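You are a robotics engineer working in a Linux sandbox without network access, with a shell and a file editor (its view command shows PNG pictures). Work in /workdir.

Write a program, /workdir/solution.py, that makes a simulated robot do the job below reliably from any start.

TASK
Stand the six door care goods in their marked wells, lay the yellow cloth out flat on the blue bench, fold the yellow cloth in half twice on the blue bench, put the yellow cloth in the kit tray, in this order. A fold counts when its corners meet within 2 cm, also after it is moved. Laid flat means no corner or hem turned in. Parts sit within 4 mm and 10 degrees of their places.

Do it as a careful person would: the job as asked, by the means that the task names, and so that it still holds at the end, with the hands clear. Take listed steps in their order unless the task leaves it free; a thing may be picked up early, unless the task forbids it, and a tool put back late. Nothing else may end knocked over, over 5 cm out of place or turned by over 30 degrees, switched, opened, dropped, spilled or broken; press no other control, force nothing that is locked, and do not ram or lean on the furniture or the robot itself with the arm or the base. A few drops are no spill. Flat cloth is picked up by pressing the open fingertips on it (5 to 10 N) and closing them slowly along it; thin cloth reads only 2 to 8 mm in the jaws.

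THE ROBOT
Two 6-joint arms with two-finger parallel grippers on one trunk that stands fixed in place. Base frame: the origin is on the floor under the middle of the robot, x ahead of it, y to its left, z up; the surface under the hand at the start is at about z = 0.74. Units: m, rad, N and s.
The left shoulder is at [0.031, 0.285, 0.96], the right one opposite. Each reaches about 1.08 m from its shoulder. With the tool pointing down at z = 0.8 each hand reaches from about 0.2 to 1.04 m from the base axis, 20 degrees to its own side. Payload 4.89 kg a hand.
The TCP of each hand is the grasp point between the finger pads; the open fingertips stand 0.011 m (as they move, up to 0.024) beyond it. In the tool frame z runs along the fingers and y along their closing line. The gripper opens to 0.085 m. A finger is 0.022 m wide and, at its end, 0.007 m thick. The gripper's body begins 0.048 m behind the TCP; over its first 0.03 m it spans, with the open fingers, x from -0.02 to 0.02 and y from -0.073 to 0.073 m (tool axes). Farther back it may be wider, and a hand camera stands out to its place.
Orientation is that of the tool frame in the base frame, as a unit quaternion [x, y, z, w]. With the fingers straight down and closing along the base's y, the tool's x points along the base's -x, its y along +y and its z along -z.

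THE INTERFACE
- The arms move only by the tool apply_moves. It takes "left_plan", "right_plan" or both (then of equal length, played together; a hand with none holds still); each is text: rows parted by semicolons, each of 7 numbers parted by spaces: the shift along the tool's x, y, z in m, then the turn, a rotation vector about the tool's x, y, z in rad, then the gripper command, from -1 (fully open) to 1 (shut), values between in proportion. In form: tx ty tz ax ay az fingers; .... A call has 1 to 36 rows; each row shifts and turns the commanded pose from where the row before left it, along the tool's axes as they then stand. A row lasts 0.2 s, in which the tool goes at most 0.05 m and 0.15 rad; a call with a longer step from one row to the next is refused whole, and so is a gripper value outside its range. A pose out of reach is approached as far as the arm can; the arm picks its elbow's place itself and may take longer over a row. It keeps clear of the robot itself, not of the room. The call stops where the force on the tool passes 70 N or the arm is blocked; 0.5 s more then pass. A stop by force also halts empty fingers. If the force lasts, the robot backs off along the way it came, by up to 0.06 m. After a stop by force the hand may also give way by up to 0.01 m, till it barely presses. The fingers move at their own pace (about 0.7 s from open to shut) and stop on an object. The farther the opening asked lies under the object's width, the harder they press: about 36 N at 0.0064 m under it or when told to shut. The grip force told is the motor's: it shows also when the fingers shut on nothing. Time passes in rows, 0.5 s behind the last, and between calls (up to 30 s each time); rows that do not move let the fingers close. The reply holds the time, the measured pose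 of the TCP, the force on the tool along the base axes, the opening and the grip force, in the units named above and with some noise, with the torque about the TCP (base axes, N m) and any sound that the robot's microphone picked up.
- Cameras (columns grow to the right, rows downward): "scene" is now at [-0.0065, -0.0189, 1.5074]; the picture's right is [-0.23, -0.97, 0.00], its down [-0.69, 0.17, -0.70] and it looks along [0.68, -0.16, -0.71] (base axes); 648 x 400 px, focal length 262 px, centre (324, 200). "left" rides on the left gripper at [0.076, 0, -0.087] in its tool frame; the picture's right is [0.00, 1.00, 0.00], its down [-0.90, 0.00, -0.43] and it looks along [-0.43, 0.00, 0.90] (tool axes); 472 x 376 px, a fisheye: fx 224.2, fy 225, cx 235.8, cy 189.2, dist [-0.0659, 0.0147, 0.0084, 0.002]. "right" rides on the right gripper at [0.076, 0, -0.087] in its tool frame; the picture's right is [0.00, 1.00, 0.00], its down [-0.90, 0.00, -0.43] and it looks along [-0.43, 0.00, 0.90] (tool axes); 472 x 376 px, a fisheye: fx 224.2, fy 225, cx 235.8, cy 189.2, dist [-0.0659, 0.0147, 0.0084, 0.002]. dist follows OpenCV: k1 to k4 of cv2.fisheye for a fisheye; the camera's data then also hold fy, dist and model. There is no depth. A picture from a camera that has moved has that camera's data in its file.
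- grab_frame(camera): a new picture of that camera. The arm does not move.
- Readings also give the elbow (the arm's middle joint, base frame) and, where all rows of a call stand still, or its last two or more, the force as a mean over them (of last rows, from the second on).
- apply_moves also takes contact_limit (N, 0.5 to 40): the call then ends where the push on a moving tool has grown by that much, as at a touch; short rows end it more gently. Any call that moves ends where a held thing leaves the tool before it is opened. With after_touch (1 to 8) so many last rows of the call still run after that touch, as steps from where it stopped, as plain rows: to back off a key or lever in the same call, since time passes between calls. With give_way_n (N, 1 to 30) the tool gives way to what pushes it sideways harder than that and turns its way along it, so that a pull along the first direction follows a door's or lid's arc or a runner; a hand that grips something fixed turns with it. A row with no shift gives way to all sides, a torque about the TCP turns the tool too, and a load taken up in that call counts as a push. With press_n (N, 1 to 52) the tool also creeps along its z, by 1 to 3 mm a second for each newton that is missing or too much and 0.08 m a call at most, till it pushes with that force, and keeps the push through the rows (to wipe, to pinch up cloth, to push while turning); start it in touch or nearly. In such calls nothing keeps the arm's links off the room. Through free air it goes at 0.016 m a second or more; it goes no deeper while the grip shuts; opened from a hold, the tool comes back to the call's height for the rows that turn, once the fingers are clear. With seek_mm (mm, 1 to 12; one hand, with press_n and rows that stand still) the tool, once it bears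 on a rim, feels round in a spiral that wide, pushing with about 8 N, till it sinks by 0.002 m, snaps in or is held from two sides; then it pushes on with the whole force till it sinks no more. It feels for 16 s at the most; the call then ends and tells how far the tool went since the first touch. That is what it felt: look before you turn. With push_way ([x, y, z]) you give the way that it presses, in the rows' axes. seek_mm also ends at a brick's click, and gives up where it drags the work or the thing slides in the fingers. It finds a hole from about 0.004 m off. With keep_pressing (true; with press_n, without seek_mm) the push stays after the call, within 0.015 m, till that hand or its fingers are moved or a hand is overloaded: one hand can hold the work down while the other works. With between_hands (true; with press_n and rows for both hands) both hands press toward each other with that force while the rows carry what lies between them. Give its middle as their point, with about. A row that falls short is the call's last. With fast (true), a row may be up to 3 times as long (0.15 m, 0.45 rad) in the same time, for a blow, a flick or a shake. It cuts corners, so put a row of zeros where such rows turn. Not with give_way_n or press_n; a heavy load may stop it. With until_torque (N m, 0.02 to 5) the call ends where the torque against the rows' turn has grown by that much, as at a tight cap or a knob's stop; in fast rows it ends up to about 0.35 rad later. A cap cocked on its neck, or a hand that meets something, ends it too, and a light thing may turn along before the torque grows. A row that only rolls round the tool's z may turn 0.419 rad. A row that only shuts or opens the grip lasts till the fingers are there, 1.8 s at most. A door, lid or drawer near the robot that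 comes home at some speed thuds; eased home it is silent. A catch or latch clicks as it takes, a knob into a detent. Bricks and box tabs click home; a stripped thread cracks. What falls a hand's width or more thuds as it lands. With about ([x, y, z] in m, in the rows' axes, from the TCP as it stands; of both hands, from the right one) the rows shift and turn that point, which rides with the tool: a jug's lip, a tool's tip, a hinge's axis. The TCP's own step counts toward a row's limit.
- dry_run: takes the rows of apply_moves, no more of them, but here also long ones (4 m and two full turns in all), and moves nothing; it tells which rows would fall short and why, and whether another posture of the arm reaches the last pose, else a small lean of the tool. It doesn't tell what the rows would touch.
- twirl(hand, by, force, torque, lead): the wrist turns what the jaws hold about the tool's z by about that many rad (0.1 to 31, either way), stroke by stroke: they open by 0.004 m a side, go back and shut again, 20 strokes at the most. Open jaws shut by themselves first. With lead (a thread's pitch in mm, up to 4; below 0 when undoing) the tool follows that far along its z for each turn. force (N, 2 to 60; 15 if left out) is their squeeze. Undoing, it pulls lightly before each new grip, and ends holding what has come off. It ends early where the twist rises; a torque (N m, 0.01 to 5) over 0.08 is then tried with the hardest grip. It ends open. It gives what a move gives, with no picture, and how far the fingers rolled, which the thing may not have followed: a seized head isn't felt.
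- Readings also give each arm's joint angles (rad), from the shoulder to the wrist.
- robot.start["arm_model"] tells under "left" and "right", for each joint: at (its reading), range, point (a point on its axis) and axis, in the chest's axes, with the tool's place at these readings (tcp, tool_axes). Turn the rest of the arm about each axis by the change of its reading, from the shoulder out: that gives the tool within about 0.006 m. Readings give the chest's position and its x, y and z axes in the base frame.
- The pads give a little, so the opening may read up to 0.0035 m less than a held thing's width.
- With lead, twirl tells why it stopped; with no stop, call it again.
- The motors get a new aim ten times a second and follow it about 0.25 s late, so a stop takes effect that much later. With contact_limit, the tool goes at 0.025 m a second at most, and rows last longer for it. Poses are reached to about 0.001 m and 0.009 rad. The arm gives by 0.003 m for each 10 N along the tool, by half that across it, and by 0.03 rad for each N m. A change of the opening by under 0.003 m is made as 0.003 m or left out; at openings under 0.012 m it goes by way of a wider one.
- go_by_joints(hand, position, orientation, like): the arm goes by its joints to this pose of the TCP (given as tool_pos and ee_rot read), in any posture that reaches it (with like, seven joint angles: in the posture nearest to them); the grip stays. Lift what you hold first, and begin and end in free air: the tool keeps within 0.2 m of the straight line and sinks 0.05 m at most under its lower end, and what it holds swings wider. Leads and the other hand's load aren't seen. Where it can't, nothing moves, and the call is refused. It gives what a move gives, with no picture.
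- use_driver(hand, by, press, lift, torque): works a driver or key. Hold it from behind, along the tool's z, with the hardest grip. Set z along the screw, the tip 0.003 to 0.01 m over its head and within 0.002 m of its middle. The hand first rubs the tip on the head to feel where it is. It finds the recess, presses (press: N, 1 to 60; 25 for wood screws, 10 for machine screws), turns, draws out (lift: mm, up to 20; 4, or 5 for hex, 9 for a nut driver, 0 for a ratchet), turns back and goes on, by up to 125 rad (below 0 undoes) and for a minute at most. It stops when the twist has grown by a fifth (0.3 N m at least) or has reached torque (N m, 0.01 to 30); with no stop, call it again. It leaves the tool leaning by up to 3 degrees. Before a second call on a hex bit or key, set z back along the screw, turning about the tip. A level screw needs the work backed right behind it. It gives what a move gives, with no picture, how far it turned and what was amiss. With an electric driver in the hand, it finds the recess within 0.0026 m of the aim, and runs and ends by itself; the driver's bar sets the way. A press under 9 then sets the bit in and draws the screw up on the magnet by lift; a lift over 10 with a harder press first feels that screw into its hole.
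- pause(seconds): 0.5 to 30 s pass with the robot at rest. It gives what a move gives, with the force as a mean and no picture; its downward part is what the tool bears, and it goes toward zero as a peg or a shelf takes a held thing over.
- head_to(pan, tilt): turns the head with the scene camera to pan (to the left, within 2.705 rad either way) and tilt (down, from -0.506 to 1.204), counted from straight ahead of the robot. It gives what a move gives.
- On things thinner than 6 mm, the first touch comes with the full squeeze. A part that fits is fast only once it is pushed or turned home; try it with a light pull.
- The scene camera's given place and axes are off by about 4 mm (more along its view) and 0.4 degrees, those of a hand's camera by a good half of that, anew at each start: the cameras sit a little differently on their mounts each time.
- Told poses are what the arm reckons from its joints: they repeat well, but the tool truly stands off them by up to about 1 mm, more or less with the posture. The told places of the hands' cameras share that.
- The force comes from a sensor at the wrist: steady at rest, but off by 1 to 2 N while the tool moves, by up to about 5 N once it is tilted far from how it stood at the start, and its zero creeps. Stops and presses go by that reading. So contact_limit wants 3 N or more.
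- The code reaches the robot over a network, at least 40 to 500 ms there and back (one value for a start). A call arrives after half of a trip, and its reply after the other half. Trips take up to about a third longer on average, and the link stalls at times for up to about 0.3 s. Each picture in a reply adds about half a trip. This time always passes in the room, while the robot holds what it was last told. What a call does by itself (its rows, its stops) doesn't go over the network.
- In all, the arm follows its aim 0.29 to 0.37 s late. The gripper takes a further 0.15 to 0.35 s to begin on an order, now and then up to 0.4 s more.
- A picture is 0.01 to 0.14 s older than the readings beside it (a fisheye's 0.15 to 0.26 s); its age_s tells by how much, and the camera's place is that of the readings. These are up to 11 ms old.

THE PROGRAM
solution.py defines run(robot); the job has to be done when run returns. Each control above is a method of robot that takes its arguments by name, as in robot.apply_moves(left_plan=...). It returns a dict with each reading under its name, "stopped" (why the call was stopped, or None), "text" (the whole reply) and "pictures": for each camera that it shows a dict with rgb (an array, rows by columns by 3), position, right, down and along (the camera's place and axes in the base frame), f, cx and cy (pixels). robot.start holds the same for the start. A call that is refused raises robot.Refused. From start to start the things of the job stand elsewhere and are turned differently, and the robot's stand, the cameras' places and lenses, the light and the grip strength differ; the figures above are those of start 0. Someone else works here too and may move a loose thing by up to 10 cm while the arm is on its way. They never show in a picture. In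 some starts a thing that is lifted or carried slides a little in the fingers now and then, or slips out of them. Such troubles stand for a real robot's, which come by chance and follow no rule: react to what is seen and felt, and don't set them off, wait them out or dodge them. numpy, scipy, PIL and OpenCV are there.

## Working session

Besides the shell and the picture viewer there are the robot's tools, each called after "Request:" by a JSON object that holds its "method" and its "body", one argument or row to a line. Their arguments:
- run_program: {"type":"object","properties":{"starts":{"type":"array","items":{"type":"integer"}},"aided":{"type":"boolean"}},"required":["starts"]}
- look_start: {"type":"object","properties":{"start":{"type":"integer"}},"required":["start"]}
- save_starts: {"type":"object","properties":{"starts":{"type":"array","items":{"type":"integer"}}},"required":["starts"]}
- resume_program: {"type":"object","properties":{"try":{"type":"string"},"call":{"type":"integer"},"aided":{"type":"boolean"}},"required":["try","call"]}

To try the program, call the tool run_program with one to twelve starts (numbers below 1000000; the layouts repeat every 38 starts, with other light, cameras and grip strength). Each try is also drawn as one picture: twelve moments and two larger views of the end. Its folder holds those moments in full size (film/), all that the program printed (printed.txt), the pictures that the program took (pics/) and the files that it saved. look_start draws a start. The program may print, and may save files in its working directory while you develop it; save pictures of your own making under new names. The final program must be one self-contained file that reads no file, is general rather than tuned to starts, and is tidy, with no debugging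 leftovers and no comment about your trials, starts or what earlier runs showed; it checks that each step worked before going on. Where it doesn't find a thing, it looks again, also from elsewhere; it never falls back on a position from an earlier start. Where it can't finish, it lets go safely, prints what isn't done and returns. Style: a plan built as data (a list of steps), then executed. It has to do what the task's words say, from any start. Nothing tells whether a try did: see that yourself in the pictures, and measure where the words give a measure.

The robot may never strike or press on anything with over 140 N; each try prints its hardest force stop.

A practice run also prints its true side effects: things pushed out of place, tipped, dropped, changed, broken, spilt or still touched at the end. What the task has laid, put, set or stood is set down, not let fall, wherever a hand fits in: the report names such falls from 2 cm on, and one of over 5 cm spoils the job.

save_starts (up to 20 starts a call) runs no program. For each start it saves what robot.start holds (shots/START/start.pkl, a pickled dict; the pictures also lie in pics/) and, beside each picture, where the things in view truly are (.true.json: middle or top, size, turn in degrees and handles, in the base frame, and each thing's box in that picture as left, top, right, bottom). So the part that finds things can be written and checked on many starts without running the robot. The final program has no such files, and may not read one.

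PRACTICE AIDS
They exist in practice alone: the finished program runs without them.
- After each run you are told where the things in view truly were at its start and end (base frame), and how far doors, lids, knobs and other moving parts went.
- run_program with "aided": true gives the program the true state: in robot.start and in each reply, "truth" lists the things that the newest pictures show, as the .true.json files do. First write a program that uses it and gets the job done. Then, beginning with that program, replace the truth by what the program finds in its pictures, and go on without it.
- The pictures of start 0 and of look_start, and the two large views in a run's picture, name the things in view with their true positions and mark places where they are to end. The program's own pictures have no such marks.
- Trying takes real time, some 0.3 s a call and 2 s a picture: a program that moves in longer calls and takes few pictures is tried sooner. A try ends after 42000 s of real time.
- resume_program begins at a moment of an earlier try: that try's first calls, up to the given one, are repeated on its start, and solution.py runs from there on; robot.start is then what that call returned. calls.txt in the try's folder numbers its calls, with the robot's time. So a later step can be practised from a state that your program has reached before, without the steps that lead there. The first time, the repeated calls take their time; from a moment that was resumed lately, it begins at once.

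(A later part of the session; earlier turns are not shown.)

```bash
cd /workdir; ls; cat build.sh; wc -l src/*.py dev/debug.py
```

```text
__pycache__
build.sh
dev
pics
runs
shots
solution.py
src
start0
summ.py
#!/bin/sh
# dev build: ./build.sh [extra files]
cat src/a_view.py src/b_rig.py src/c_find.py src/d_goods.py src/e_cloth.py src/f_plan.py dev/debug.py "$@" > solution.py
python -m py_compile solution.py
   91 src/a_view.py
  110 src/b_rig.py
  243 src/c_find.py
  358 src/d_goods.py
  469 src/e_cloth.py
   54 src/f_plan.py
   76 dev/debug.py
 1401 total
```

```bash
cd /workdir; cat src/a_view.py src/b_rig.py
```

```text
"""Packs the door care kit: six goods into their wells, then the cloth, spread, folded twice and laid in the tray."""
from contextlib import suppress
from dataclasses import dataclass

import cv2
import numpy as np
from scipy import ndimage, optimize
from scipy.spatial.transform import Rotation as Rot

HANDS = ("left", "right")
SIDE = {"left": 1, "right": -1}
X, Y, Z = np.eye(3)
OPEN = 0.085
BENCH = 0.74
FRONT = 0.59
BENCH_COLOUR = np.array([115.0, 135.0, 170.0])


class Trouble(Exception):
    """A step did not do what it should."""


def unit(v):
    return np.asarray(v, float) / np.linalg.norm(v, axis=-1, keepdims=True)


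def dot(a, b):
    return np.sum(a * b, -1, keepdims=True)


def at(xy, z=0.0):
    return np.array([xy[0], xy[1], z], float)


def across(v):
    """The level direction a quarter turn to the left of v."""
    return np.array([-v[1], v[0]])


def heading(angle):
    return np.array([np.cos(angle), np.sin(angle)])


class View:
    """A picture with its camera's geometry, its colours balanced on the blue bench."""

    def __init__(self, pic, mount=np.zeros(6)):
        self.rgb = np.ascontiguousarray(pic["rgb"][..., :3]).astype(np.float32)
        self.told = np.array(pic["position"], float), np.array([pic["right"], pic["down"], pic["along"]], float)
        self.origin, self.axes = self.mounted(mount)
        self.focal = np.array([pic["f"], pic.get("fy", pic["f"])], float)
        self.centre = np.array([pic["cx"], pic["cy"]], float)
        self.dist = None if pic.get("dist") is None else np.array(pic["dist"], float)
        blurred = cv2.GaussianBlur(self.rgb, (0, 0), 0.8)
        self.pale_yellow = np.float32((blurred[..., :2].min(-1) > 243) & (blurred[..., 2] < 243))     # where red and green are clipped
        bench = self.sample(grid(0.62, 1.06, -0.62, 0.46, BENCH, 0.005)).reshape(-1, 3)
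        bench = bench[(bench[:, 2] > 1.08 * bench[:, 0]) & (bench[:, 2] > 60)]
        if len(bench) > 50:
            usual, glare = np.median(bench, 0), np.clip((self.rgb - 225) / 30, 0, 1)
            self.rgb *= np.float32(BENCH_COLOUR / usual if usual[2] < 245 else 0.75)
            self.rgb += glare * (self.rgb.max(-1, keepdims=True) - self.rgb)

    def mounted(self, mount):
        """The camera's place and axes where it sits off its told ones by this shift and turn."""
        origin, axes = self.told
        return origin + mount[:3] @ axes, Rot.from_rotvec(mount[3:]).as_matrix() @ axes

    def pixels(self, points):
        q = (np.asarray(points, float) - self.origin) @ self.axes.T
        if self.dist is None:
            return self.centre + self.focal * q[..., :2] / np.maximum(q[..., 2:], 1e-6)
        r = np.linalg.norm(q[..., :2], axis=-1, keepdims=True) + 1e-12
        angle = np.arctan2(r, q[..., 2:])
        return self.centre + self.focal * q[..., :2] / r * angle * np.polyval([*self.dist[::-1], 1], angle ** 2)

    def shows(self, points):
        """Which points lie in the picture, clear of its round border and of the gripper."""
        u, v = np.moveaxis(self.pixels(points) - self.centre, -1, 0)
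        return (v > 12 - self.centre[1]) & (np.hypot(u, v) < 215) & (v < np.where(abs(u) < 60, 110, 25))

    def sample(self, points, image=None):
        """The picture's colours at an array of points (two or more leading axes)."""
        uv = self.pixels(points).astype(np.float32)
        flat = uv.reshape(len(uv), -1, 2)
        found = cv2.remap(self.rgb if image is None else image, flat[..., 0], flat[..., 1], cv2.INTER_LINEAR)
        return found.reshape(uv.shape[:-1] + found.shape[2:])


def grid(x0, x1, y0, y1, z, step):
    gx, gy = np.meshgrid(np.arange(x0, x1, step), np.arange(y0, y1, step), indexing="ij")
    return np.stack([gx, gy, np.full_like(gx, z)], -1)


def upright(yaw=0.0):
    """Fingers straight down; at yaw 0 they close along y and the camera is on the robot's side."""
    return Rot.from_euler("z", yaw).as_matrix() @ np.diag([-1.0, 1.0, -1.0])


def attitude(R):
    """An orientation as tilt about x and y and yaw; between two of these the wrist never passes its stop."""
    axis = np.cross(-Z, R[:, 2])
    tilt = axis / np.sinc(np.arctan2(np.linalg.norm(axis), -R[2, 2]) / np.pi)
    camera = Rot.from_rotvec(-tilt).apply(R[:, 0])
    return np.array([*tilt[:2], np.arctan2(-camera[1], -camera[0])])


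def orientation(tilt_x, tilt_y, yaw):
    return Rot.from_rotvec([tilt_x, tilt_y, 0]).as_matrix() @ upright(yaw)


def tip_reach(gap):
    """How far the fingertips stand beyond the TCP at this opening."""
    return 0.011 + 0.013 * (1 - (gap / OPEN) ** 2.2)


def posture(hand, p, R):
    """The shoulder's pan in this pose, and how much farther the arm could stretch."""
    wrist = np.asarray(p, float) - 0.242 * R[:, 2] - [0.06, 0.42 * SIDE[hand], 0.96]
    pan = np.arctan2(wrist[1], wrist[0]) + SIDE[hand] * np.arcsin(min(1.0, 0.134 / np.hypot(*wrist[:2])))
    normal = at(across(heading(pan)))
    wrist = wrist - 0.1 * unit(np.cross(R[:, 2], normal))
    return pan, 0.8165 - np.linalg.norm(wrist - normal * (wrist @ normal))


class Rig:
    """Moves the hands through poses given in the base frame."""

    def __init__(self, robot):
        self.robot = robot
        self.now = robot.start
        self.aim = {h: self.pose(h) for h in HANDS}
        self.gap = {h: OPEN for h in HANDS}
        self.mount = {h: np.zeros(6) for h in HANDS}

    def pose(self, hand):
        return np.array(self.now[hand + "_tool_pos"], float), Rot.from_quat(self.now[hand + "_ee_rot"]).as_matrix()

    def width(self, hand):
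        return self.now[hand + "_grip_width"]

    def look(self, camera):
        self.robot.pause(seconds=0.5)
        return View(self.robot.grab_frame(camera=camera)["pictures"][camera], self.mount[camera])

    def move(self, ways, speed=0.22, rows=1, **options):
        """ways: for each hand its stations (position, orientation, opening); None keeps a value."""
        last = {h: (*self.aim[h], self.gap[h]) for h in ways}
        tracks = {h: [] for h in ways}
        for leg in zip(*ways.values()):
            goals = {h: [old if new is None else new for old, new in zip(last[h], (*station, None, None, None))]
                     for h, station in zip(ways, leg)}
            turns = {h: attitude(goals[h][1]) - attitude(last[h][1]) for h in ways}
            count = int(np.ceil(max([rows] + [(np.hypot(*turn[:2]) + abs(turn[2])) / 0.145 for turn in turns.values()]
                                    + [np.linalg.norm(goals[h][0] - last[h][0]) / (0.2 * speed) for h in ways]) - 1e-6))
            for h in ways:
                (p0, R0, g0), (p1, R1, g1) = last[h], goals[h]
                tracks[h] += [(p0 + (p1 - p0) * s, orientation(*attitude(R0) + turns[h] * s), g0 + (g1 - g0) * s)
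                              for s in np.arange(1, count + 1) / count]
                last[h] = (np.array(p1, float), R1, g1)
        total = len(next(iter(tracks.values())))
        for first in range(0, total, 35):
            part = {h: track[first:first + 35] for h, track in tracks.items()}
            if not self.play({h: track + track[-1:] * (not options) for h, track in part.items()}, options):
                return False
        return True

    def play(self, tracks, options):
        """Runs one call. False where it ended at a touch that was asked for; any other stop is trouble."""
        plans = {}
        for h, track in tracks.items():
            (p0, R0), rows = self.aim[h], []
            for p, R, gap in track:
                row = [*(R0.T @ (p - p0)), *Rot.from_matrix(R0.T @ R).as_rotvec(), np.clip(1 - 2 * gap / OPEN, -1, 1)]
                rows.append(" ".join(f"{v:.6f}" for v in row))
                p0, R0 = p, R
            plans[h + "_plan"] = ";".join(rows)
        try:
            self.now = self.robot.apply_moves(**plans, **options)
        except self.robot.Refused as refusal:
            raise Trouble(f"a move was refused: {refusal}")
        for h, track in tracks.items():
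            self.aim[h], self.gap[h] = self.pose(h), track[-1][2]
        stopped, off = self.now["stopped"], max(np.linalg.norm(self.aim[h][0] - tracks[h][-1][0]) for h in tracks)
        if stopped and "contact_limit" in options:
            return False
        if stopped or (off > 0.015 and "press_n" not in options):
            raise Trouble(stopped or "a hand fell short of its aim")
        return True

    def hold_still(self, hands, rows, gap=None, **options):
        self.move({h: [(None, None, gap)] for h in hands}, rows=rows, **options)

    def rise(self, hand, z):
        if self.aim[hand][0][2] < z - 0.005:
            self.move({hand: [(at(self.aim[hand][0], z),)]})

    def set_gap(self, hands, gap):
        try:
            self.move({h: [(None, None, gap), ()] for h in hands})
        except Trouble:
            self.move({h: [(None, None, gap), ()] for h in hands})
```

```bash
cd /workdir; cat src/c_find.py
```

```text
COLOURS = {"white": (175, 175, 176), "beige": (165, 135, 92), "red": (135, 55, 50), "brown": (75, 54, 48), "black": (48, 48, 50),
           "orange": (160, 92, 38), "green": (42, 72, 64), "blue": (110, 128, 161), "yellow": (200, 175, 55)}
WAXES = ("white", "beige", "red", "brown")


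@dataclass(frozen=True)
class Good:
    name: str
    colours: tuple      # its own colour, then those that it may seem to have
    radius: float
    height: float
    body: float         # the height of its part with the full radius
    grip: float         # the height at which the fingertips take it
    cap: float = 0.0    # the radius of the cap or label on its top


STICKS = [Good(colour + " wax stick", (colour, *WAXES), 0.009, 0.055, 0.055, 0.033) for colour in WAXES]
BOTTLE = Good("door oil bottle", ("orange", "beige", "yellow"), 0.015, 0.081, 0.051, 0.038, 0.009)
TIN = Good("green wax tin", ("green",), 0.02, 0.035, 0.035, 0.02, 0.0175)
GOODS = [*STICKS, BOTTLE, TIN]


def colour_gaps(rgb):
    """How far each colour is from each of the named ones; lightness counts little."""
    logs = np.log(rgb + 8)[..., None, :] - np.log(np.float32([*COLOURS.values()]) + 8)
    return np.linalg.norm(logs - 0.88 * logs.mean(-1, keepdims=True), axis=-1)


def sticks_by_colour(colours):
    """For four colours, the stick that each belongs to: white is the bluer of the light ones, red the redder of the dark ones."""
    r, g, b = np.transpose(colours)
    order = np.argsort(-g)
    ranks = sorted(order[:2], key=lambda k: r[k] / b[k]) + sorted(order[2:], key=lambda k: g[k] / r[k])
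    return [STICKS[ranks.index(k)] for k in range(4)]


def is_yellow(rgb):
    r, g, b = np.moveaxis(rgb, -1, 0)
    return (2 * g - r - b > 0.17 * g + 4) & (r > 1.25 * b) & (b < 0.72 * g)


def ring(angles):
    return np.stack([np.cos(angles), np.sin(angles), np.zeros_like(angles)], -1)


def near(xy, radius, step, z):
    return grid(xy[0] - radius, xy[0] + radius, xy[1] - radius, xy[1] + radius, z, step)


def outline(good, feet, axes, eye):
    """Points on the edges that a good shows to the eye, for each of its feet and axes, and their outward directions."""
    feet, axes = feet[:, None], np.broadcast_to(axes, feet.shape)[:, None]
    above = dot(eye - feet, axes)
    aside = eye - feet - above * axes + 1e-9
    graze = np.arccos(np.minimum(1, good.radius / np.sqrt(dot(aside, aside))))
    spread, rise = np.linspace(-1, 1, 7)[:, None], np.linspace(0.15, 0.85, 5)[:, None] * good.body
    front, back = graze * spread, np.pi + (np.pi - graze) * spread
    parts = [(np.where(above > 0, front, back), good.radius, 0.0), (graze + 0 * rise, good.radius, rise),
             (-graze + 0 * rise, good.radius, rise), (np.where(above > good.body, back, front), good.radius, good.body)]
    if good.cap:
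        parts.append((0 * graze + np.arange(12)[:, None] * np.pi / 6, good.cap, good.height))
    angles, radii, heights = np.concatenate([np.broadcast_arrays(*part) for part in parts], 2)
    radial = np.cos(angles) * unit(aside) + np.sin(angles) * np.cross(axes, unit(aside))
    points = feet + radii * radial + heights * axes
    along, out = dot(eye - points, axes), dot(eye - points, radial)
    return points, unit((abs(along) + 0.001) * radial - np.sign(along) * out * axes)


def edge_score(view, points, outward, reach=0.002):
    """From 0 to 1 for each row of outline points: how clear an edge runs there."""
    inner, outer = (np.log(view.sample(points + depth * outward) + 8) for depth in (-reach, reach))
    return np.minimum(np.linalg.norm(inner - outer, axis=-1) / 0.25, 1).mean(1) ** 2


def best_shift(view, points, outward):
    """The level shift that lays a round outline on the edges next to it."""
    depths = np.linspace(-0.0022, 0.0022, 23)
    profiles = np.sqrt(view.sample(points[:, None] + depths[:, None] * outward[:, None]))
    slopes = np.linalg.norm(np.gradient(profiles, axis=1), axis=-1) + 1e-6
    offsets = slopes ** 4 @ depths / np.sum(slopes ** 4, 1)
    weights = strength = np.minimum(slopes.max(1) / np.median(slopes.max(1)), 1)
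    for _ in range(6):
        shift = np.linalg.lstsq((outward + Z) * weights[:, None], offsets * weights, rcond=None)[0]
        weights = strength / np.hypot(1, ((outward + Z) @ shift - offsets) / 0.0003)
    return at(shift)


def colour_zone(view, good, others=0.0):
    """From 0 to 1 for each pixel: how well its colour suits the good. Colours that are not its, save blue, count as others."""
    weights = [1 if name == good.colours[0] else 0.7 if name in good.colours else others * (name != "blue") for name in COLOURS]
    return np.float32(weights)[colour_gaps(view.rgb).argmin(-1)]


def is_clear(points, others):
    return np.all([np.linalg.norm((points - other)[..., :2], axis=-1) > 0.028 for other in others] + [points[..., 0] > FRONT], 0)


def locate(views, good, feet, others):
    """The one of this grid of feet, clear of the other goods, at which two views agree best that the good stands."""
    scores, middles = np.zeros((len(views), *feet.shape[:2])), feet + good.body / 2 * Z
    for view, score in zip(views, scores):
        zone = colour_zone(view, good)
        wider = cv2.dilate(zone, np.ones((31, 31) if good.cap else (3, 3)))
        likely = is_clear(feet, others) & view.shows(middles) & (view.sample(middles, wider) > 0)
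        if likely.any():
            points, outward = outline(good, feet[likely], Z, view.origin)
            share = view.sample((points - 0.003 * outward)[:, :24], zone).mean(1) / (0.3 if good.cap else 0.8)
            on_cloth = is_yellow(view.sample((points + 0.006 * outward)[:, :24])).mean(1)
            score[likely] = edge_score(view, points, outward) * np.minimum(share, 1) * (1 - on_cloth)
    agreed = np.sort(ndimage.maximum_filter(scores, (1, 3, 3)), 0)[-2] + 0.1 * scores.mean(0)
    if DEV: locate.score = agreed.max()
    if agreed.max() < 0.45:
        raise Trouble(f"the {good.name} is not in view")
    return feet.reshape(-1, 3)[np.argmax(agreed)]


def pinpoint(view, good, guess):
    """The exact foot of the good that stands near this place, or None."""
    feet = near(guess, 0.009, 0.001, guess[2]).reshape(-1, 3)
    foot = feet[np.argmax(edge_score(view, *outline(good, feet, Z, view.origin)))]
    for _ in range(4):
        (points,), (outward,) = outline(good, foot[None], Z, view.origin)
        first = 24 * (good.cap > 0.8 * good.radius)
        foot = foot + best_shift(view, points[first:], unit(outward[first:] * [1, 1, 0]))
    score = edge_score(view, *outline(good, foot[None], Z, view.origin))[0]
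    if DEV: pinpoint.score = score
    return foot if score > 0.45 and view.shows(foot + good.body / 2 * Z) else None


def stick_colour(views, foot):
    axis = foot + np.linspace(0.005, 0.05, 9)[:, None] * Z
    return np.median(np.concatenate([view.sample(axis[None])[0][view.shows(axis)] for view in views]), 0)


class Tray:
    """The kit tray as one view shows it. Its own x runs from the bay to the row of wells."""
    HALF = np.array([0.135, 0.113])
    FLOOR, BLOCK, RIM = BENCH + 0.006, BENCH + 0.023, BENCH + 0.03
    BAY = (-0.033, 0.0)
    WELLS = [(0.105, y) for y in (0.095, 0.064, 0.033, 0.002, -0.035, -0.082)]

    def __init__(self, view):
        """Finds the place and turn at which there is most wood just inside the rim's outline and least just outside."""
        plane = grid(FRONT, 1.07, -0.70, 0.15, self.RIM, 0.002)
        rgb = view.sample(plane)
        wood, fits = np.float32(rgb[..., 0] > 1.03 * rgb[..., 2]), []
        for turn in np.radians(np.arange(-30, 31)):
            inset = (self.HALF - abs(near((0, 0), 0.19, 0.002, 0) @ upright(turn))[..., :2]).min(-1)
            stencil = np.float32(inset / 0.004 * np.exp(-(inset / 0.004) ** 2))
            scores = cv2.filter2D(wood, -1, stencil / stencil[stencil > 0].sum(), borderType=cv2.BORDER_CONSTANT)
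            fits.append((scores.max(), plane.reshape(-1, 3)[scores.argmax(), :2], turn))
        score, self.middle, self.turn = max(fits, key=lambda fit: fit[0])
        if DEV: self.score = score
        if score < 0.5:
            raise Trouble("the tray is not in view")

    def point(self, x, y, z=0.0):
        return at(self.middle + x * heading(self.turn) + y * across(heading(self.turn)), z)

    def ground(self, points):
        """The height of the bench or the tray under these points."""
        own = (points[..., :2] - self.middle) @ np.column_stack([heading(self.turn), across(heading(self.turn))])
        inset = (self.HALF - abs(own)).min(-1)
        in_well = np.any([np.linalg.norm(own - well, axis=-1) < good.radius for good, well in zip(GOODS, self.WELLS)], 0)
        return np.select([inset < 0, in_well, own[..., 0] > 0.062, inset < 0.007], [BENCH, self.FLOOR, self.BLOCK, self.RIM], self.FLOOR)


def rest(good, tray, places, axes):
    """The feet of a good that rests over these places with these axes."""
    level = unit(np.cross(Z, axes) + 1e-9 * X)
    round_it = ring(np.arange(8) * np.pi / 4) @ np.stack([level, np.cross(axes, level), axes], 1)
    length = np.linspace(0.002, good.body - 0.002, 8)[:, None, None] * axes[:, None, None]
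    feet = places - good.body / 2 * axes
    skin = (feet[:, None, None] + length + (good.radius - 0.002) * round_it[:, None]).reshape(len(axes), -1, 3)
    return feet + Z * ((tray.ground(skin) - skin[..., 2]).max(1, keepdims=True) + 0.002)


def changed(before, after):
    """The part of the later picture that differs from the earlier one, taken from the same place."""
    old, new = (np.log(cv2.GaussianBlur(view.rgb, (0, 0), 0.8) + 8) for view in (before, after))
    gap = np.maximum(new - cv2.dilate(old, None), 0) + np.maximum(cv2.erode(old, None) - new, 0)
    return cv2.dilate(np.float32(np.linalg.norm(gap, axis=-1) > 0.1), np.ones((7, 7)))


def find_pose(views, masks, good, tray, places):
    """The foot and axis of a good that stands, leans or lies over one of these places, by ever narrower random draws."""
    zones, rng = [colour_zone(view, good, 0.7) * mask for view, mask in zip(views, masks)], np.random.default_rng()
    places = places[sum(view.shows(places) * view.sample(places[:, None], cv2.dilate(zone, np.ones((9, 9))))[:, 0]
                        for view, zone in zip(views, zones)) > 1.1]
    if not len(places):
        raise Trouble(f"the {good.name} is not in view")

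    def draw(count):
        tilts = rng.choice([0, 0, 35, 55, 72, 90, 90, 90, 108, 125], count)
        return np.column_stack([rng.choice(places, count)[:, :2], rng.uniform(0, 2 * np.pi, count), tilts])

    poses = draw(25000)
    for spread in (1, 0.7, 0.5, 0.35, 0.25, 0.15, 0):
        tilts = np.radians(poses[:, 3:])
        axes = ring(poses[:, 2]) * np.sin(tilts) + Z * np.cos(tilts)
        feet, scores = rest(good, tray, poses[:, :3] * [1, 1, 0], axes), []
        for view, zone in zip(views, zones):
            points, outward = outline(good, feet, axes, view.origin)
            share = view.sample(points - 0.003 * outward, zone).mean(1) * view.shows(feet + good.body / 2 * axes)
            scores.append(share * edge_score(view, points, outward, 0.0012 + 0.0013 * spread))
        scores = [0.2, 0.4, 0.4] @ np.sort(scores, 0) * np.where(poses[:, 3] % 90, 0.75, 1)
        best, poses = np.argmax(scores), np.repeat(poses[np.argsort(-scores)[:150]], 20, 0)
        varied = np.arange(len(poses)) % 20 > 0
        poses[varied] += rng.normal(size=(varied.sum(), 4)) * spread * [0.003, 0.003, 0.2, 0]
        poses[:, 2:] = np.where(varied[:, None] & (rng.random((len(poses), 2)) < 0.15), draw(len(poses))[:, 2:], poses[:, 2:])
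    if DEV: find_pose.score = scores[best]
    if scores[best] < 0.38:
        raise Trouble(f"the {good.name} is not in view")
    return feet[best], axes[best]


def find_well(view, good, guess):
    """The exact middle of the good's empty well near this place, or None."""
    outward, radius = ring(np.arange(32) * np.pi / 16), good.radius + 0.0006
    middles = near(guess, 0.012, 0.001, Tray.BLOCK).reshape(-1, 1, 3)
    inner, outer = (np.log(view.sample(middles + (radius + depth) * outward).sum(-1) + 24) for depth in (-0.0012, 0.0012))
    scores = np.clip((outer - inner) / 0.2, -1, 1).mean(1)
    middle = middles[np.argmax(scores), 0]
    for _ in range(3):
        middle = middle + best_shift(view, middle + radius * outward, outward)
    if DEV: find_well.score = scores.max()
    return middle if scores.max() > 0.5 and view.shows(middle) else None


def fit_mount(sightings):
    """The shift and turn of a hand's camera with which its views agree best. A sighting is (view, name, point)."""
    def misses(mount):
        places = {}
        for view, name, point in sightings:
            origin, axes = view.mounted(mount)
            ray = view.axes @ (point - view.origin) @ axes
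            places.setdefault(name, []).append(origin + ray * (point[2] - origin[2]) / ray[2])
        gaps = [(np.array(seen) - np.mean(seen, 0))[:, :2].ravel() / 0.0005 for seen in places.values()]
        return np.concatenate([*gaps, mount / np.repeat([0.003, 0.006], 3)])

    return optimize.least_squares(misses, np.zeros(6), loss="soft_l1", x_scale=0.001).x
```

```bash
cd /workdir; cat src/d_goods.py
```

```text
CARRY = BENCH + 0.048   # the height of a carried good's foot
TRAVEL = 0.93           # the height at which an empty hand clears the goods
AISLE = FRONT + 0.04    # goods go along the bench's front at this x
LEAFLET = 0.9           # the leaflet leans behind this x
LANE = -0.09            # both hands reach the whole cloth where its middle is at this y


class Job:
    """The robot and what it has found out so far."""

    def __init__(self, robot):
        self.rig = Rig(robot)
        self.attempt = 0
        self.tray = None
        self.home = None        # the tray's y before it was slid
        self.wells = {}         # each good's well, in the tray's axes
        self.feet = {}          # where each good stands
        self.waiting = []       # the goods that are not yet in their wells
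        self.good, self.hand, self.held = None, "right", None   # the good in work, its hand, its foot in that tool's frame
        self.before = []        # views of the tray without the good in work
        self.cloth, self.shape = None, "loose"
        self.pleated = False    # whether the heap has been drawn out once
        self.redraws = 0        # how often the cloth lay flat but for a corner

    def elsewhere(self):
        """A shift of the places to look from, another one for each try of a step."""
        return self.attempt % 4 * np.array([-0.02, 0.015, 0.02])

    def gate(self):
        """Where the left hand, which cannot reach the wells, leaves goods for the right one."""
        return np.array([AISLE + 0.01, self.tray.middle[1] + 0.43])

    def hand_for(self, p):
        left, right = (posture(hand, at(p, TRAVEL), upright())[1] for hand in HANDS)
        return "left" if p[1] > self.gate()[1] + 0.06 or right < min(0.02, left) else "right"

    def way_from(self, p):
        """The way to the tray's bay: along the bench's front, round the cloth, and squarely over the near wall."""
        (x, y), gate = self.tray.middle, self.gate()
        entry = np.clip(p[1], y - 0.06, y + 0.06)
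        way = [gate if p[1] > gate[1] else (AISLE, p[1]), (AISLE, entry), (x - 0.06, entry)]
        return way[2:] if p[0] > x - 0.14 and p[1] < y + 0.135 else way

    def others(self):
        return {good: foot for good, foot in self.feet.items() if good is not self.good}


def park(job, hand):
    job.rig.rise(hand, TRAVEL)
    place, (p, R) = (0.60, job.tray.middle[1] + 0.75) if hand == "left" else (0.75, job.tray.middle[1]), job.rig.aim[hand]
    if np.linalg.norm(p[:2] - place) > 0.01:
        job.rig.move({hand: [(at(place, 0.98), upright(attitude(R)[2]))]})


def look_round(rig, hand, p):
    """Three views from one place, with the hand turned a quarter further for each."""
    views, order = [], 1 if attitude(rig.aim[hand][1])[2] < 0 else -1
    for yaw in (-np.pi / 2, 0, np.pi / 2)[::order]:
        rig.move({hand: [(p, upright(yaw), OPEN)]})
        views.append(rig.look(hand))
    return views[::order]


def look_into_tray(job):
    job.rig.rise("right", TRAVEL)
    return look_round(job.rig, "right", job.tray.point(0.02, 0, 0.96))


def find_tray(job):
    job.rig.rise("right", TRAVEL)
    for y in (job.tray.middle[1] if job.tray else -0.3, -0.42, -0.18):
        job.rig.move({"right": [(np.array([0.80, y, 0.98]), upright(), OPEN)]})
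        view = job.rig.look("right")
        with suppress(Trouble):
            job.tray = Tray(view)
            if DEV: print("TRAY", job.tray.middle, np.degrees(job.tray.turn))
            return view
    raise Trouble("the tray is not in view")


def find_wells(job):
    """Finds the wells, reads their marks and lets them tell how the right camera sits."""
    views = [find_tray(job)]
    views += look_round(job.rig, "right", job.tray.point(0.085, 0, 0.86) + job.elsewhere())
    sightings = [(view, k, find_well(view, good, job.tray.point(*well)))
                 for k, (good, well) in enumerate(zip(GOODS, Tray.WELLS)) for view in views]
    sightings = [sighting for sighting in sightings if sighting[2] is not None]
    wells = [middle for view, k, middle in sightings if view is views[2]]
    if len(wells) < 6 or len(sightings) < 15:
        raise Trouble("the wells are not in view")
    job.rig.mount["right"] = fit_mount(sightings)
    marks = [near(well - 0.0275 * at(heading(job.tray.turn)), 0.002, 0.0005, Tray.BLOCK) for well in wells[:4]]
    sticks = sticks_by_colour([np.median(views[2].sample(mark), (0, 1)) for mark in marks])
    job.wells = dict(zip([*sticks, BOTTLE, TIN], Tray.WELLS))
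    if DEV: print("WELLS", len(sightings), job.rig.mount["right"] * 1000, [g.name for g in sticks])
    park(job, "right")


def find_goods(job):
    """Finds the six goods and lets them tell how the left camera sits."""
    rig, y = job.rig, job.tray.middle[1] + 0.59
    rig.rise("left", 0.98)
    views = [view for side in (-0.11, 0.11) for view in look_round(rig, "left", [0.78, y + side, 0.98] + job.elsewhere())]
    feet = []
    for good in (TIN, BOTTLE, *STICKS):
        feet.append(locate(views, good, grid(FRONT, LEAFLET, y - 0.32, y + 0.3, BENCH, 0.0025), feet))
        if DEV: print("FOUND", feet[-1], locate.score)
    job.waiting = [TIN, BOTTLE, *sticks_by_colour([stick_colour(views, foot) for foot in feet[2:]])]
    job.feet = dict(zip(job.waiting, feet))
    sightings = [(view, good, pinpoint(view, good, foot)) for good, foot in job.feet.items() for view in views]
    rig.mount["left"] = fit_mount([(view, good, foot + good.body / 2 * Z) for view, good, foot in sightings if foot is not None])
    if DEV: print("GOODS", rig.mount["left"] * 1000, {g.name[:5]: (f[:2] - KNOWN[g.name]["centre"][:2]).round(3) for g, f in job.feet.items() if g.name in KNOWN})


def free_turn(job, foot, liked):
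    """The hand's orientation that leaves its fingers most room round the good at this place."""
    def room(yaw):
        least = min(0.02, LEAFLET - foot[0] - 0.07 * abs(np.sin(yaw)) - 0.02 * abs(np.cos(yaw)))
        for other, there in job.others().items():
            over = there[2] + other.height - foot[2] - job.good.grip
            extent = 0.011 if over < 0.031 else 0.02, job.good.radius + 0.016 + max(0, over - 0.012) / 2
            beyond = np.maximum(abs((there - foot) @ upright(yaw))[:2] - extent, 0)
            least = min(least, np.linalg.norm(beyond) - other.radius)
        return least - 0.002 * abs(yaw - liked)

    return upright(max(np.linspace(-np.pi / 2, np.pi / 2, 25), key=room))


def holds_good(job):
    return job.rig.gap[job.hand] < 2 * job.good.radius and abs(job.rig.width(job.hand) - 2 * job.good.radius) < 0.0022


def held_foot(job):
    p, R = job.rig.pose(job.hand)
    return p + R @ job.held


def reach_over(job, hand, p, R):
    park(job, "right" if hand == "left" else "left")
    job.hand = hand
    job.rig.rise(hand, TRAVEL)
    job.rig.move({hand: [(at(p, TRAVEL), R, OPEN), (p + 0.11 * Z,)]})


def grip(job, foot, tips, depth):
    """Feels down the last depth to this point with the open fingertips and shuts them on the good."""
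    rig, hand, width = job.rig, job.hand, 2 * job.good.radius
    goal = tips - tip_reach(width) * rig.aim[hand][1][:, 2]
    rig.move({hand: [(None, None, width + 0.016), (goal + (depth + 0.005) * Z,)]}, speed=0.1)
    if not rig.move({hand: [(goal,)]}, speed=0.025, contact_limit=6):
        if rig.aim[hand][0][2] > goal[2] + 0.006:
            raise Trouble("a finger has met something")
        rig.move({hand: [(rig.aim[hand][0] + 0.004 * Z,)]})
    rig.set_gap([hand], width - 0.004)
    if not holds_good(job):
        raise Trouble(f"the {job.good.name} is not in the jaws")
    p, R = rig.pose(hand)
    job.held = R.T @ (foot - p) * [1, 0, 1]


def take(job, hand):
    """Looks at the standing good from close by and grips it."""
    good, foot = job.good, job.feet[job.good]
    reach_over(job, hand, foot, free_turn(job, foot, np.pi / 2 * (hand == "right")))
    foot = pinpoint(job.rig.look(hand), good, foot)
    if DEV: print("HOVER", good.name, foot, pinpoint.score, KNOWN.get(good.name, {}).get("centre"))
    if foot is None:
        raise Trouble(f"the {good.name} is no longer where it was")
    job.feet[good] = foot
    grip(job, foot, foot + good.grip * Z, min(good.height, 0.06) - good.grip)


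def carry(job, feet, R=None, speed=0.12, **options):
    """Takes the held good's foot through these points. False where it ended at a touch."""
    if DEV: print("  carry", np.round(feet[-1], 4))
    now = job.rig.pose(job.hand)[1]
    reached = job.rig.move({job.hand: [(foot - (now if R is None else R) @ job.held, R) for foot in feet]}, speed, **options)
    if not holds_good(job):
        raise Trouble(f"the {job.good.name} has left the jaws")
    return reached


def bring(job, way, R, bulk=0.0):
    """Lifts the good just clear of the tray and of the goods by this way and carries it along. One that lies has more bulk."""
    foot = held_foot(job)
    path = np.concatenate([np.linspace(a, b, 50) for a, b in zip([foot[:2], *way], way)])
    tops = [there[2] + other.height + 0.008 for other, there in job.others().items()
            if np.linalg.norm(path - there[:2], axis=1).min() < other.radius + job.good.radius + 0.014 + 4 * bulk]
    height = max(CARRY, foot[2], *tops) + bulk
    carry(job, [at(foot, height)])
    carry(job, [at(xy, height) for xy in way], R)


def lower(job, foot):
    return carry(job, [foot], speed=0.025, contact_limit=4)


def release(job):
    rig, hand, foot = job.rig, job.hand, held_foot(job)
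    job.feet[job.good], job.held = at(foot, job.tray.ground(foot)), None
    rig.set_gap([hand], 2 * job.good.radius + 0.01)
    p, R = rig.aim[hand]
    rig.move({hand: [(p - 0.04 * R[:, 2],), (at(p - 0.04 * R[:, 2], TRAVEL),)]})


def set_down(job):
    if lower(job, at(held_foot(job), BENCH - 0.012)):
        raise Trouble(f"the {job.good.name} has not met the bench")
    release(job)


def leave_at_gate(job, *way):
    bring(job, [*way, job.gate()], free_turn(job, at(job.gate(), BENCH), attitude(job.rig.aim[job.hand][1])[2]))
    set_down(job)


def seat(job):
    """Carries the good to its well, looks at the well once more and feels the good in."""
    tray, good = job.tray, job.good
    x, y = job.wells[good]
    bring(job, [*job.way_from(job.feet[good]), tray.point(x - 0.065, y)[:2]], upright(np.pi / 2 + tray.turn))
    well = find_well(job.rig.look("right"), good, tray.point(x, y))
    if DEV: print("WELL", well, find_well.score, "foot", held_foot(job), "true", KNOWN.get(good.name, {}).get("centre"), KNOWN.get(good.name, {}).get("tilt"))
    if well is None:
        raise Trouble(f"the well of the {good.name} is not in view")
    well = well + [-0.0005, 0.0003, 0]
    carry(job, [at(well, CARRY)])
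    lower(job, well + 0.002 * Z)
    for miss in (0 * X, -X, X, Y, -Y, X + Y, -X - Y, Y - X, X - Y):
        foot = held_foot(job)
        carry(job, [foot + 0.003 * Z, at(well + 0.0016 * miss, foot[2] + 0.003)], speed=0.03)
        lower(job, at(well + 0.0016 * miss, Tray.FLOOR - 0.008))
        if DEV: print("INSERT", miss, held_foot(job) - at(well, Tray.FLOOR), job.rig.now["right_wrist_torque"])
        if held_foot(job)[2] < Tray.FLOOR + 0.007:
            return release(job)
    raise Trouble(f"the {good.name} does not go into its well")


def stand_next_good(job):
    """Stands the good that is foremost on the way in its well, so that none is carried over another."""
    def distance(good):
        return np.linalg.norm(np.diff([job.feet[good][:2], *job.way_from(job.feet[good])], axis=0), axis=1).sum()

    if not job.attempt or not job.before:
        job.good, job.before = min(job.waiting, key=distance), []
        if DEV: tag("ref")
        job.before = look_into_tray(job)
    if DEV: tag(job.good.name.split()[0])
    if job.hand_for(job.feet[job.good]) == "left":
        take(job, "left")
        leave_at_gate(job)
    take(job, "right")
    seat(job)
    job.waiting.remove(job.good)


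def search_tray(job):
    views, y = look_into_tray(job), job.tray.middle[1]
    places = grid(FRONT, 1.0, y - 0.17, y + 0.24, Tray.RIM, 0.003).reshape(-1, 3)
    return find_pose(views, [*map(changed, job.before, views)], job.good, job.tray, places)


def search_bench(job, xy):
    hand = job.hand_for(xy)
    park(job, "right" if hand == "left" else "left")
    views = look_round(job.rig, hand, at(xy, 0.95) + job.elsewhere())
    places = near(xy, 0.18, 0.003, BENCH + 0.025).reshape(-1, 3)
    places = places[is_clear(places, job.others().values()) & (job.tray.ground(places) == BENCH) & (places[:, 0] < LEAFLET + 0.02)]
    return find_pose(views, [~is_yellow(view.rgb) for view in views], job.good, job.tray, places)


def search(job, lost):
    """The foot and axis of the good in work, looked for where it was lost and then all along the bench."""
    y = job.tray.middle[1]
    spots = sorted(((0.74, y + offset) for offset in (-0.22, 0, 0.24, 0.46, 0.68)), key=lambda xy: abs(xy[1] - lost[1]))
    for xy in [(min(lost[0], 0.8), lost[1])] * int(lost[1] > y + 0.15) + spots:
        with suppress(Trouble):
            return search_tray(job) if xy[1] == y else search_bench(job, xy)
    raise Trouble(f"the {job.good.name} is not found")


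def stand_up(job, foot, axis):
    """Takes a fallen good across its axis and tips it upright at the bench's front, where the hand may lie level."""
    good, tilt, lean = job.good, min(np.arccos(axis[2]), np.pi / 2), 0.2
    tips = foot + good.grip * axis - min(0.008, good.radius - 0.004) * Z
    hand = job.hand_for(tips + 0.045 * axis)
    yaws = np.clip(posture(hand, tips, upright())[0] + np.linspace(-2.85, 2.85, 200), -3.1, 3.1)
    yaw = max(yaws, key=lambda angle: heading(angle) @ axis[:2])
    reach_over(job, hand, tips, orientation(*lean * across(heading(yaw)), yaw))
    grip(job, foot, tips, 0.03)
    place = np.array([AISLE, np.clip(foot[1], job.tray.middle[1] + 0.17, job.gate()[1])])
    bring(job, [(AISLE, min(foot[1], place[1])), place], orientation(0, lean, 0), bulk=good.radius)
    carry(job, [held_foot(job)], orientation(0, lean - tilt, 0))
    set_down(job)
    job.rig.move({hand: [(at(place, TRAVEL), upright())]})


def regain_good(job):
    """After a mishap: a good that is still held is put back on the bench. Then it is looked for, and stood up if need be."""
    good = job.good
    if job.held is not None and holds_good(job):
        leave_at_gate(job, (AISLE, min(held_foot(job)[1], job.gate()[1])))
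        find_tray(job)
    elif job.held is not None:
        stop = held_foot(job)
        job.feet[good], job.held = stop + np.clip(job.feet[good] - stop, -0.03, 0.03), None
    job.rig.set_gap([job.hand], 2 * good.radius + 0.016)
    for hand in HANDS:
        park(job, hand)
    foot, axis = search(job, job.feet[good])
    if DEV: print("REFOUND", foot + axis * good.height / 2, axis, find_pose.score, KNOWN.get(good.name))
    top = foot + good.height * axis
    fell_back = abs(axis[2]) < 0.2 and (top - foot)[:2] @ (job.feet[good] - (foot + top) / 2)[:2] > 0
    if good is not BOTTLE and (axis[2] < -0.2 or fell_back):
        foot, axis = top, -axis
    job.feet[good] = foot
    if axis[2] < 0.95:
        if DEV: tag("standup")
        stand_up(job, foot, axis)


def slide_tray(job, limit):
    """Slides the tray by its right wall to its own place, or to this y where that lies farther right."""
    rig = job.rig
    find_tray(job)
    home = job.tray.middle[1] if job.home is None else job.home
    goal = min(home, limit)
    shift = goal - job.tray.middle[1]
    if abs(shift) < 0.012:
        return
    wall = job.tray.point(0.005, 0.0035 - Tray.HALF[1], Tray.RIM + 0.007)
    rig.move({"right": [(at(wall, TRAVEL), upright(), 0.035), (wall + 0.025 * Z,)]})
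    if not rig.move({"right": [(wall,)]}, speed=0.025, contact_limit=6):
        raise Trouble("a finger has met the tray")
    rig.set_gap(["right"], 0.003)
    if not 0.004 < rig.width("right") < 0.012:
        raise Trouble("the tray's wall is not in the jaws")
    job.home = home
    rig.move({"right": [(wall + shift * Y,)]}, speed=0.05)
    rig.set_gap(["right"], 0.03)
    job.tray.middle[1] = goal
    find_tray(job)
    if abs(goal - job.tray.middle[1]) > 0.012:
        raise Trouble("the tray has not followed")


def make_room(job):
    slide_tray(job, LANE - 0.34)


def put_tray_back(job):
    slide_tray(job, np.inf)


def let_go_of_tray(job):
    job.rig.set_gap(["right"], 0.035)
```

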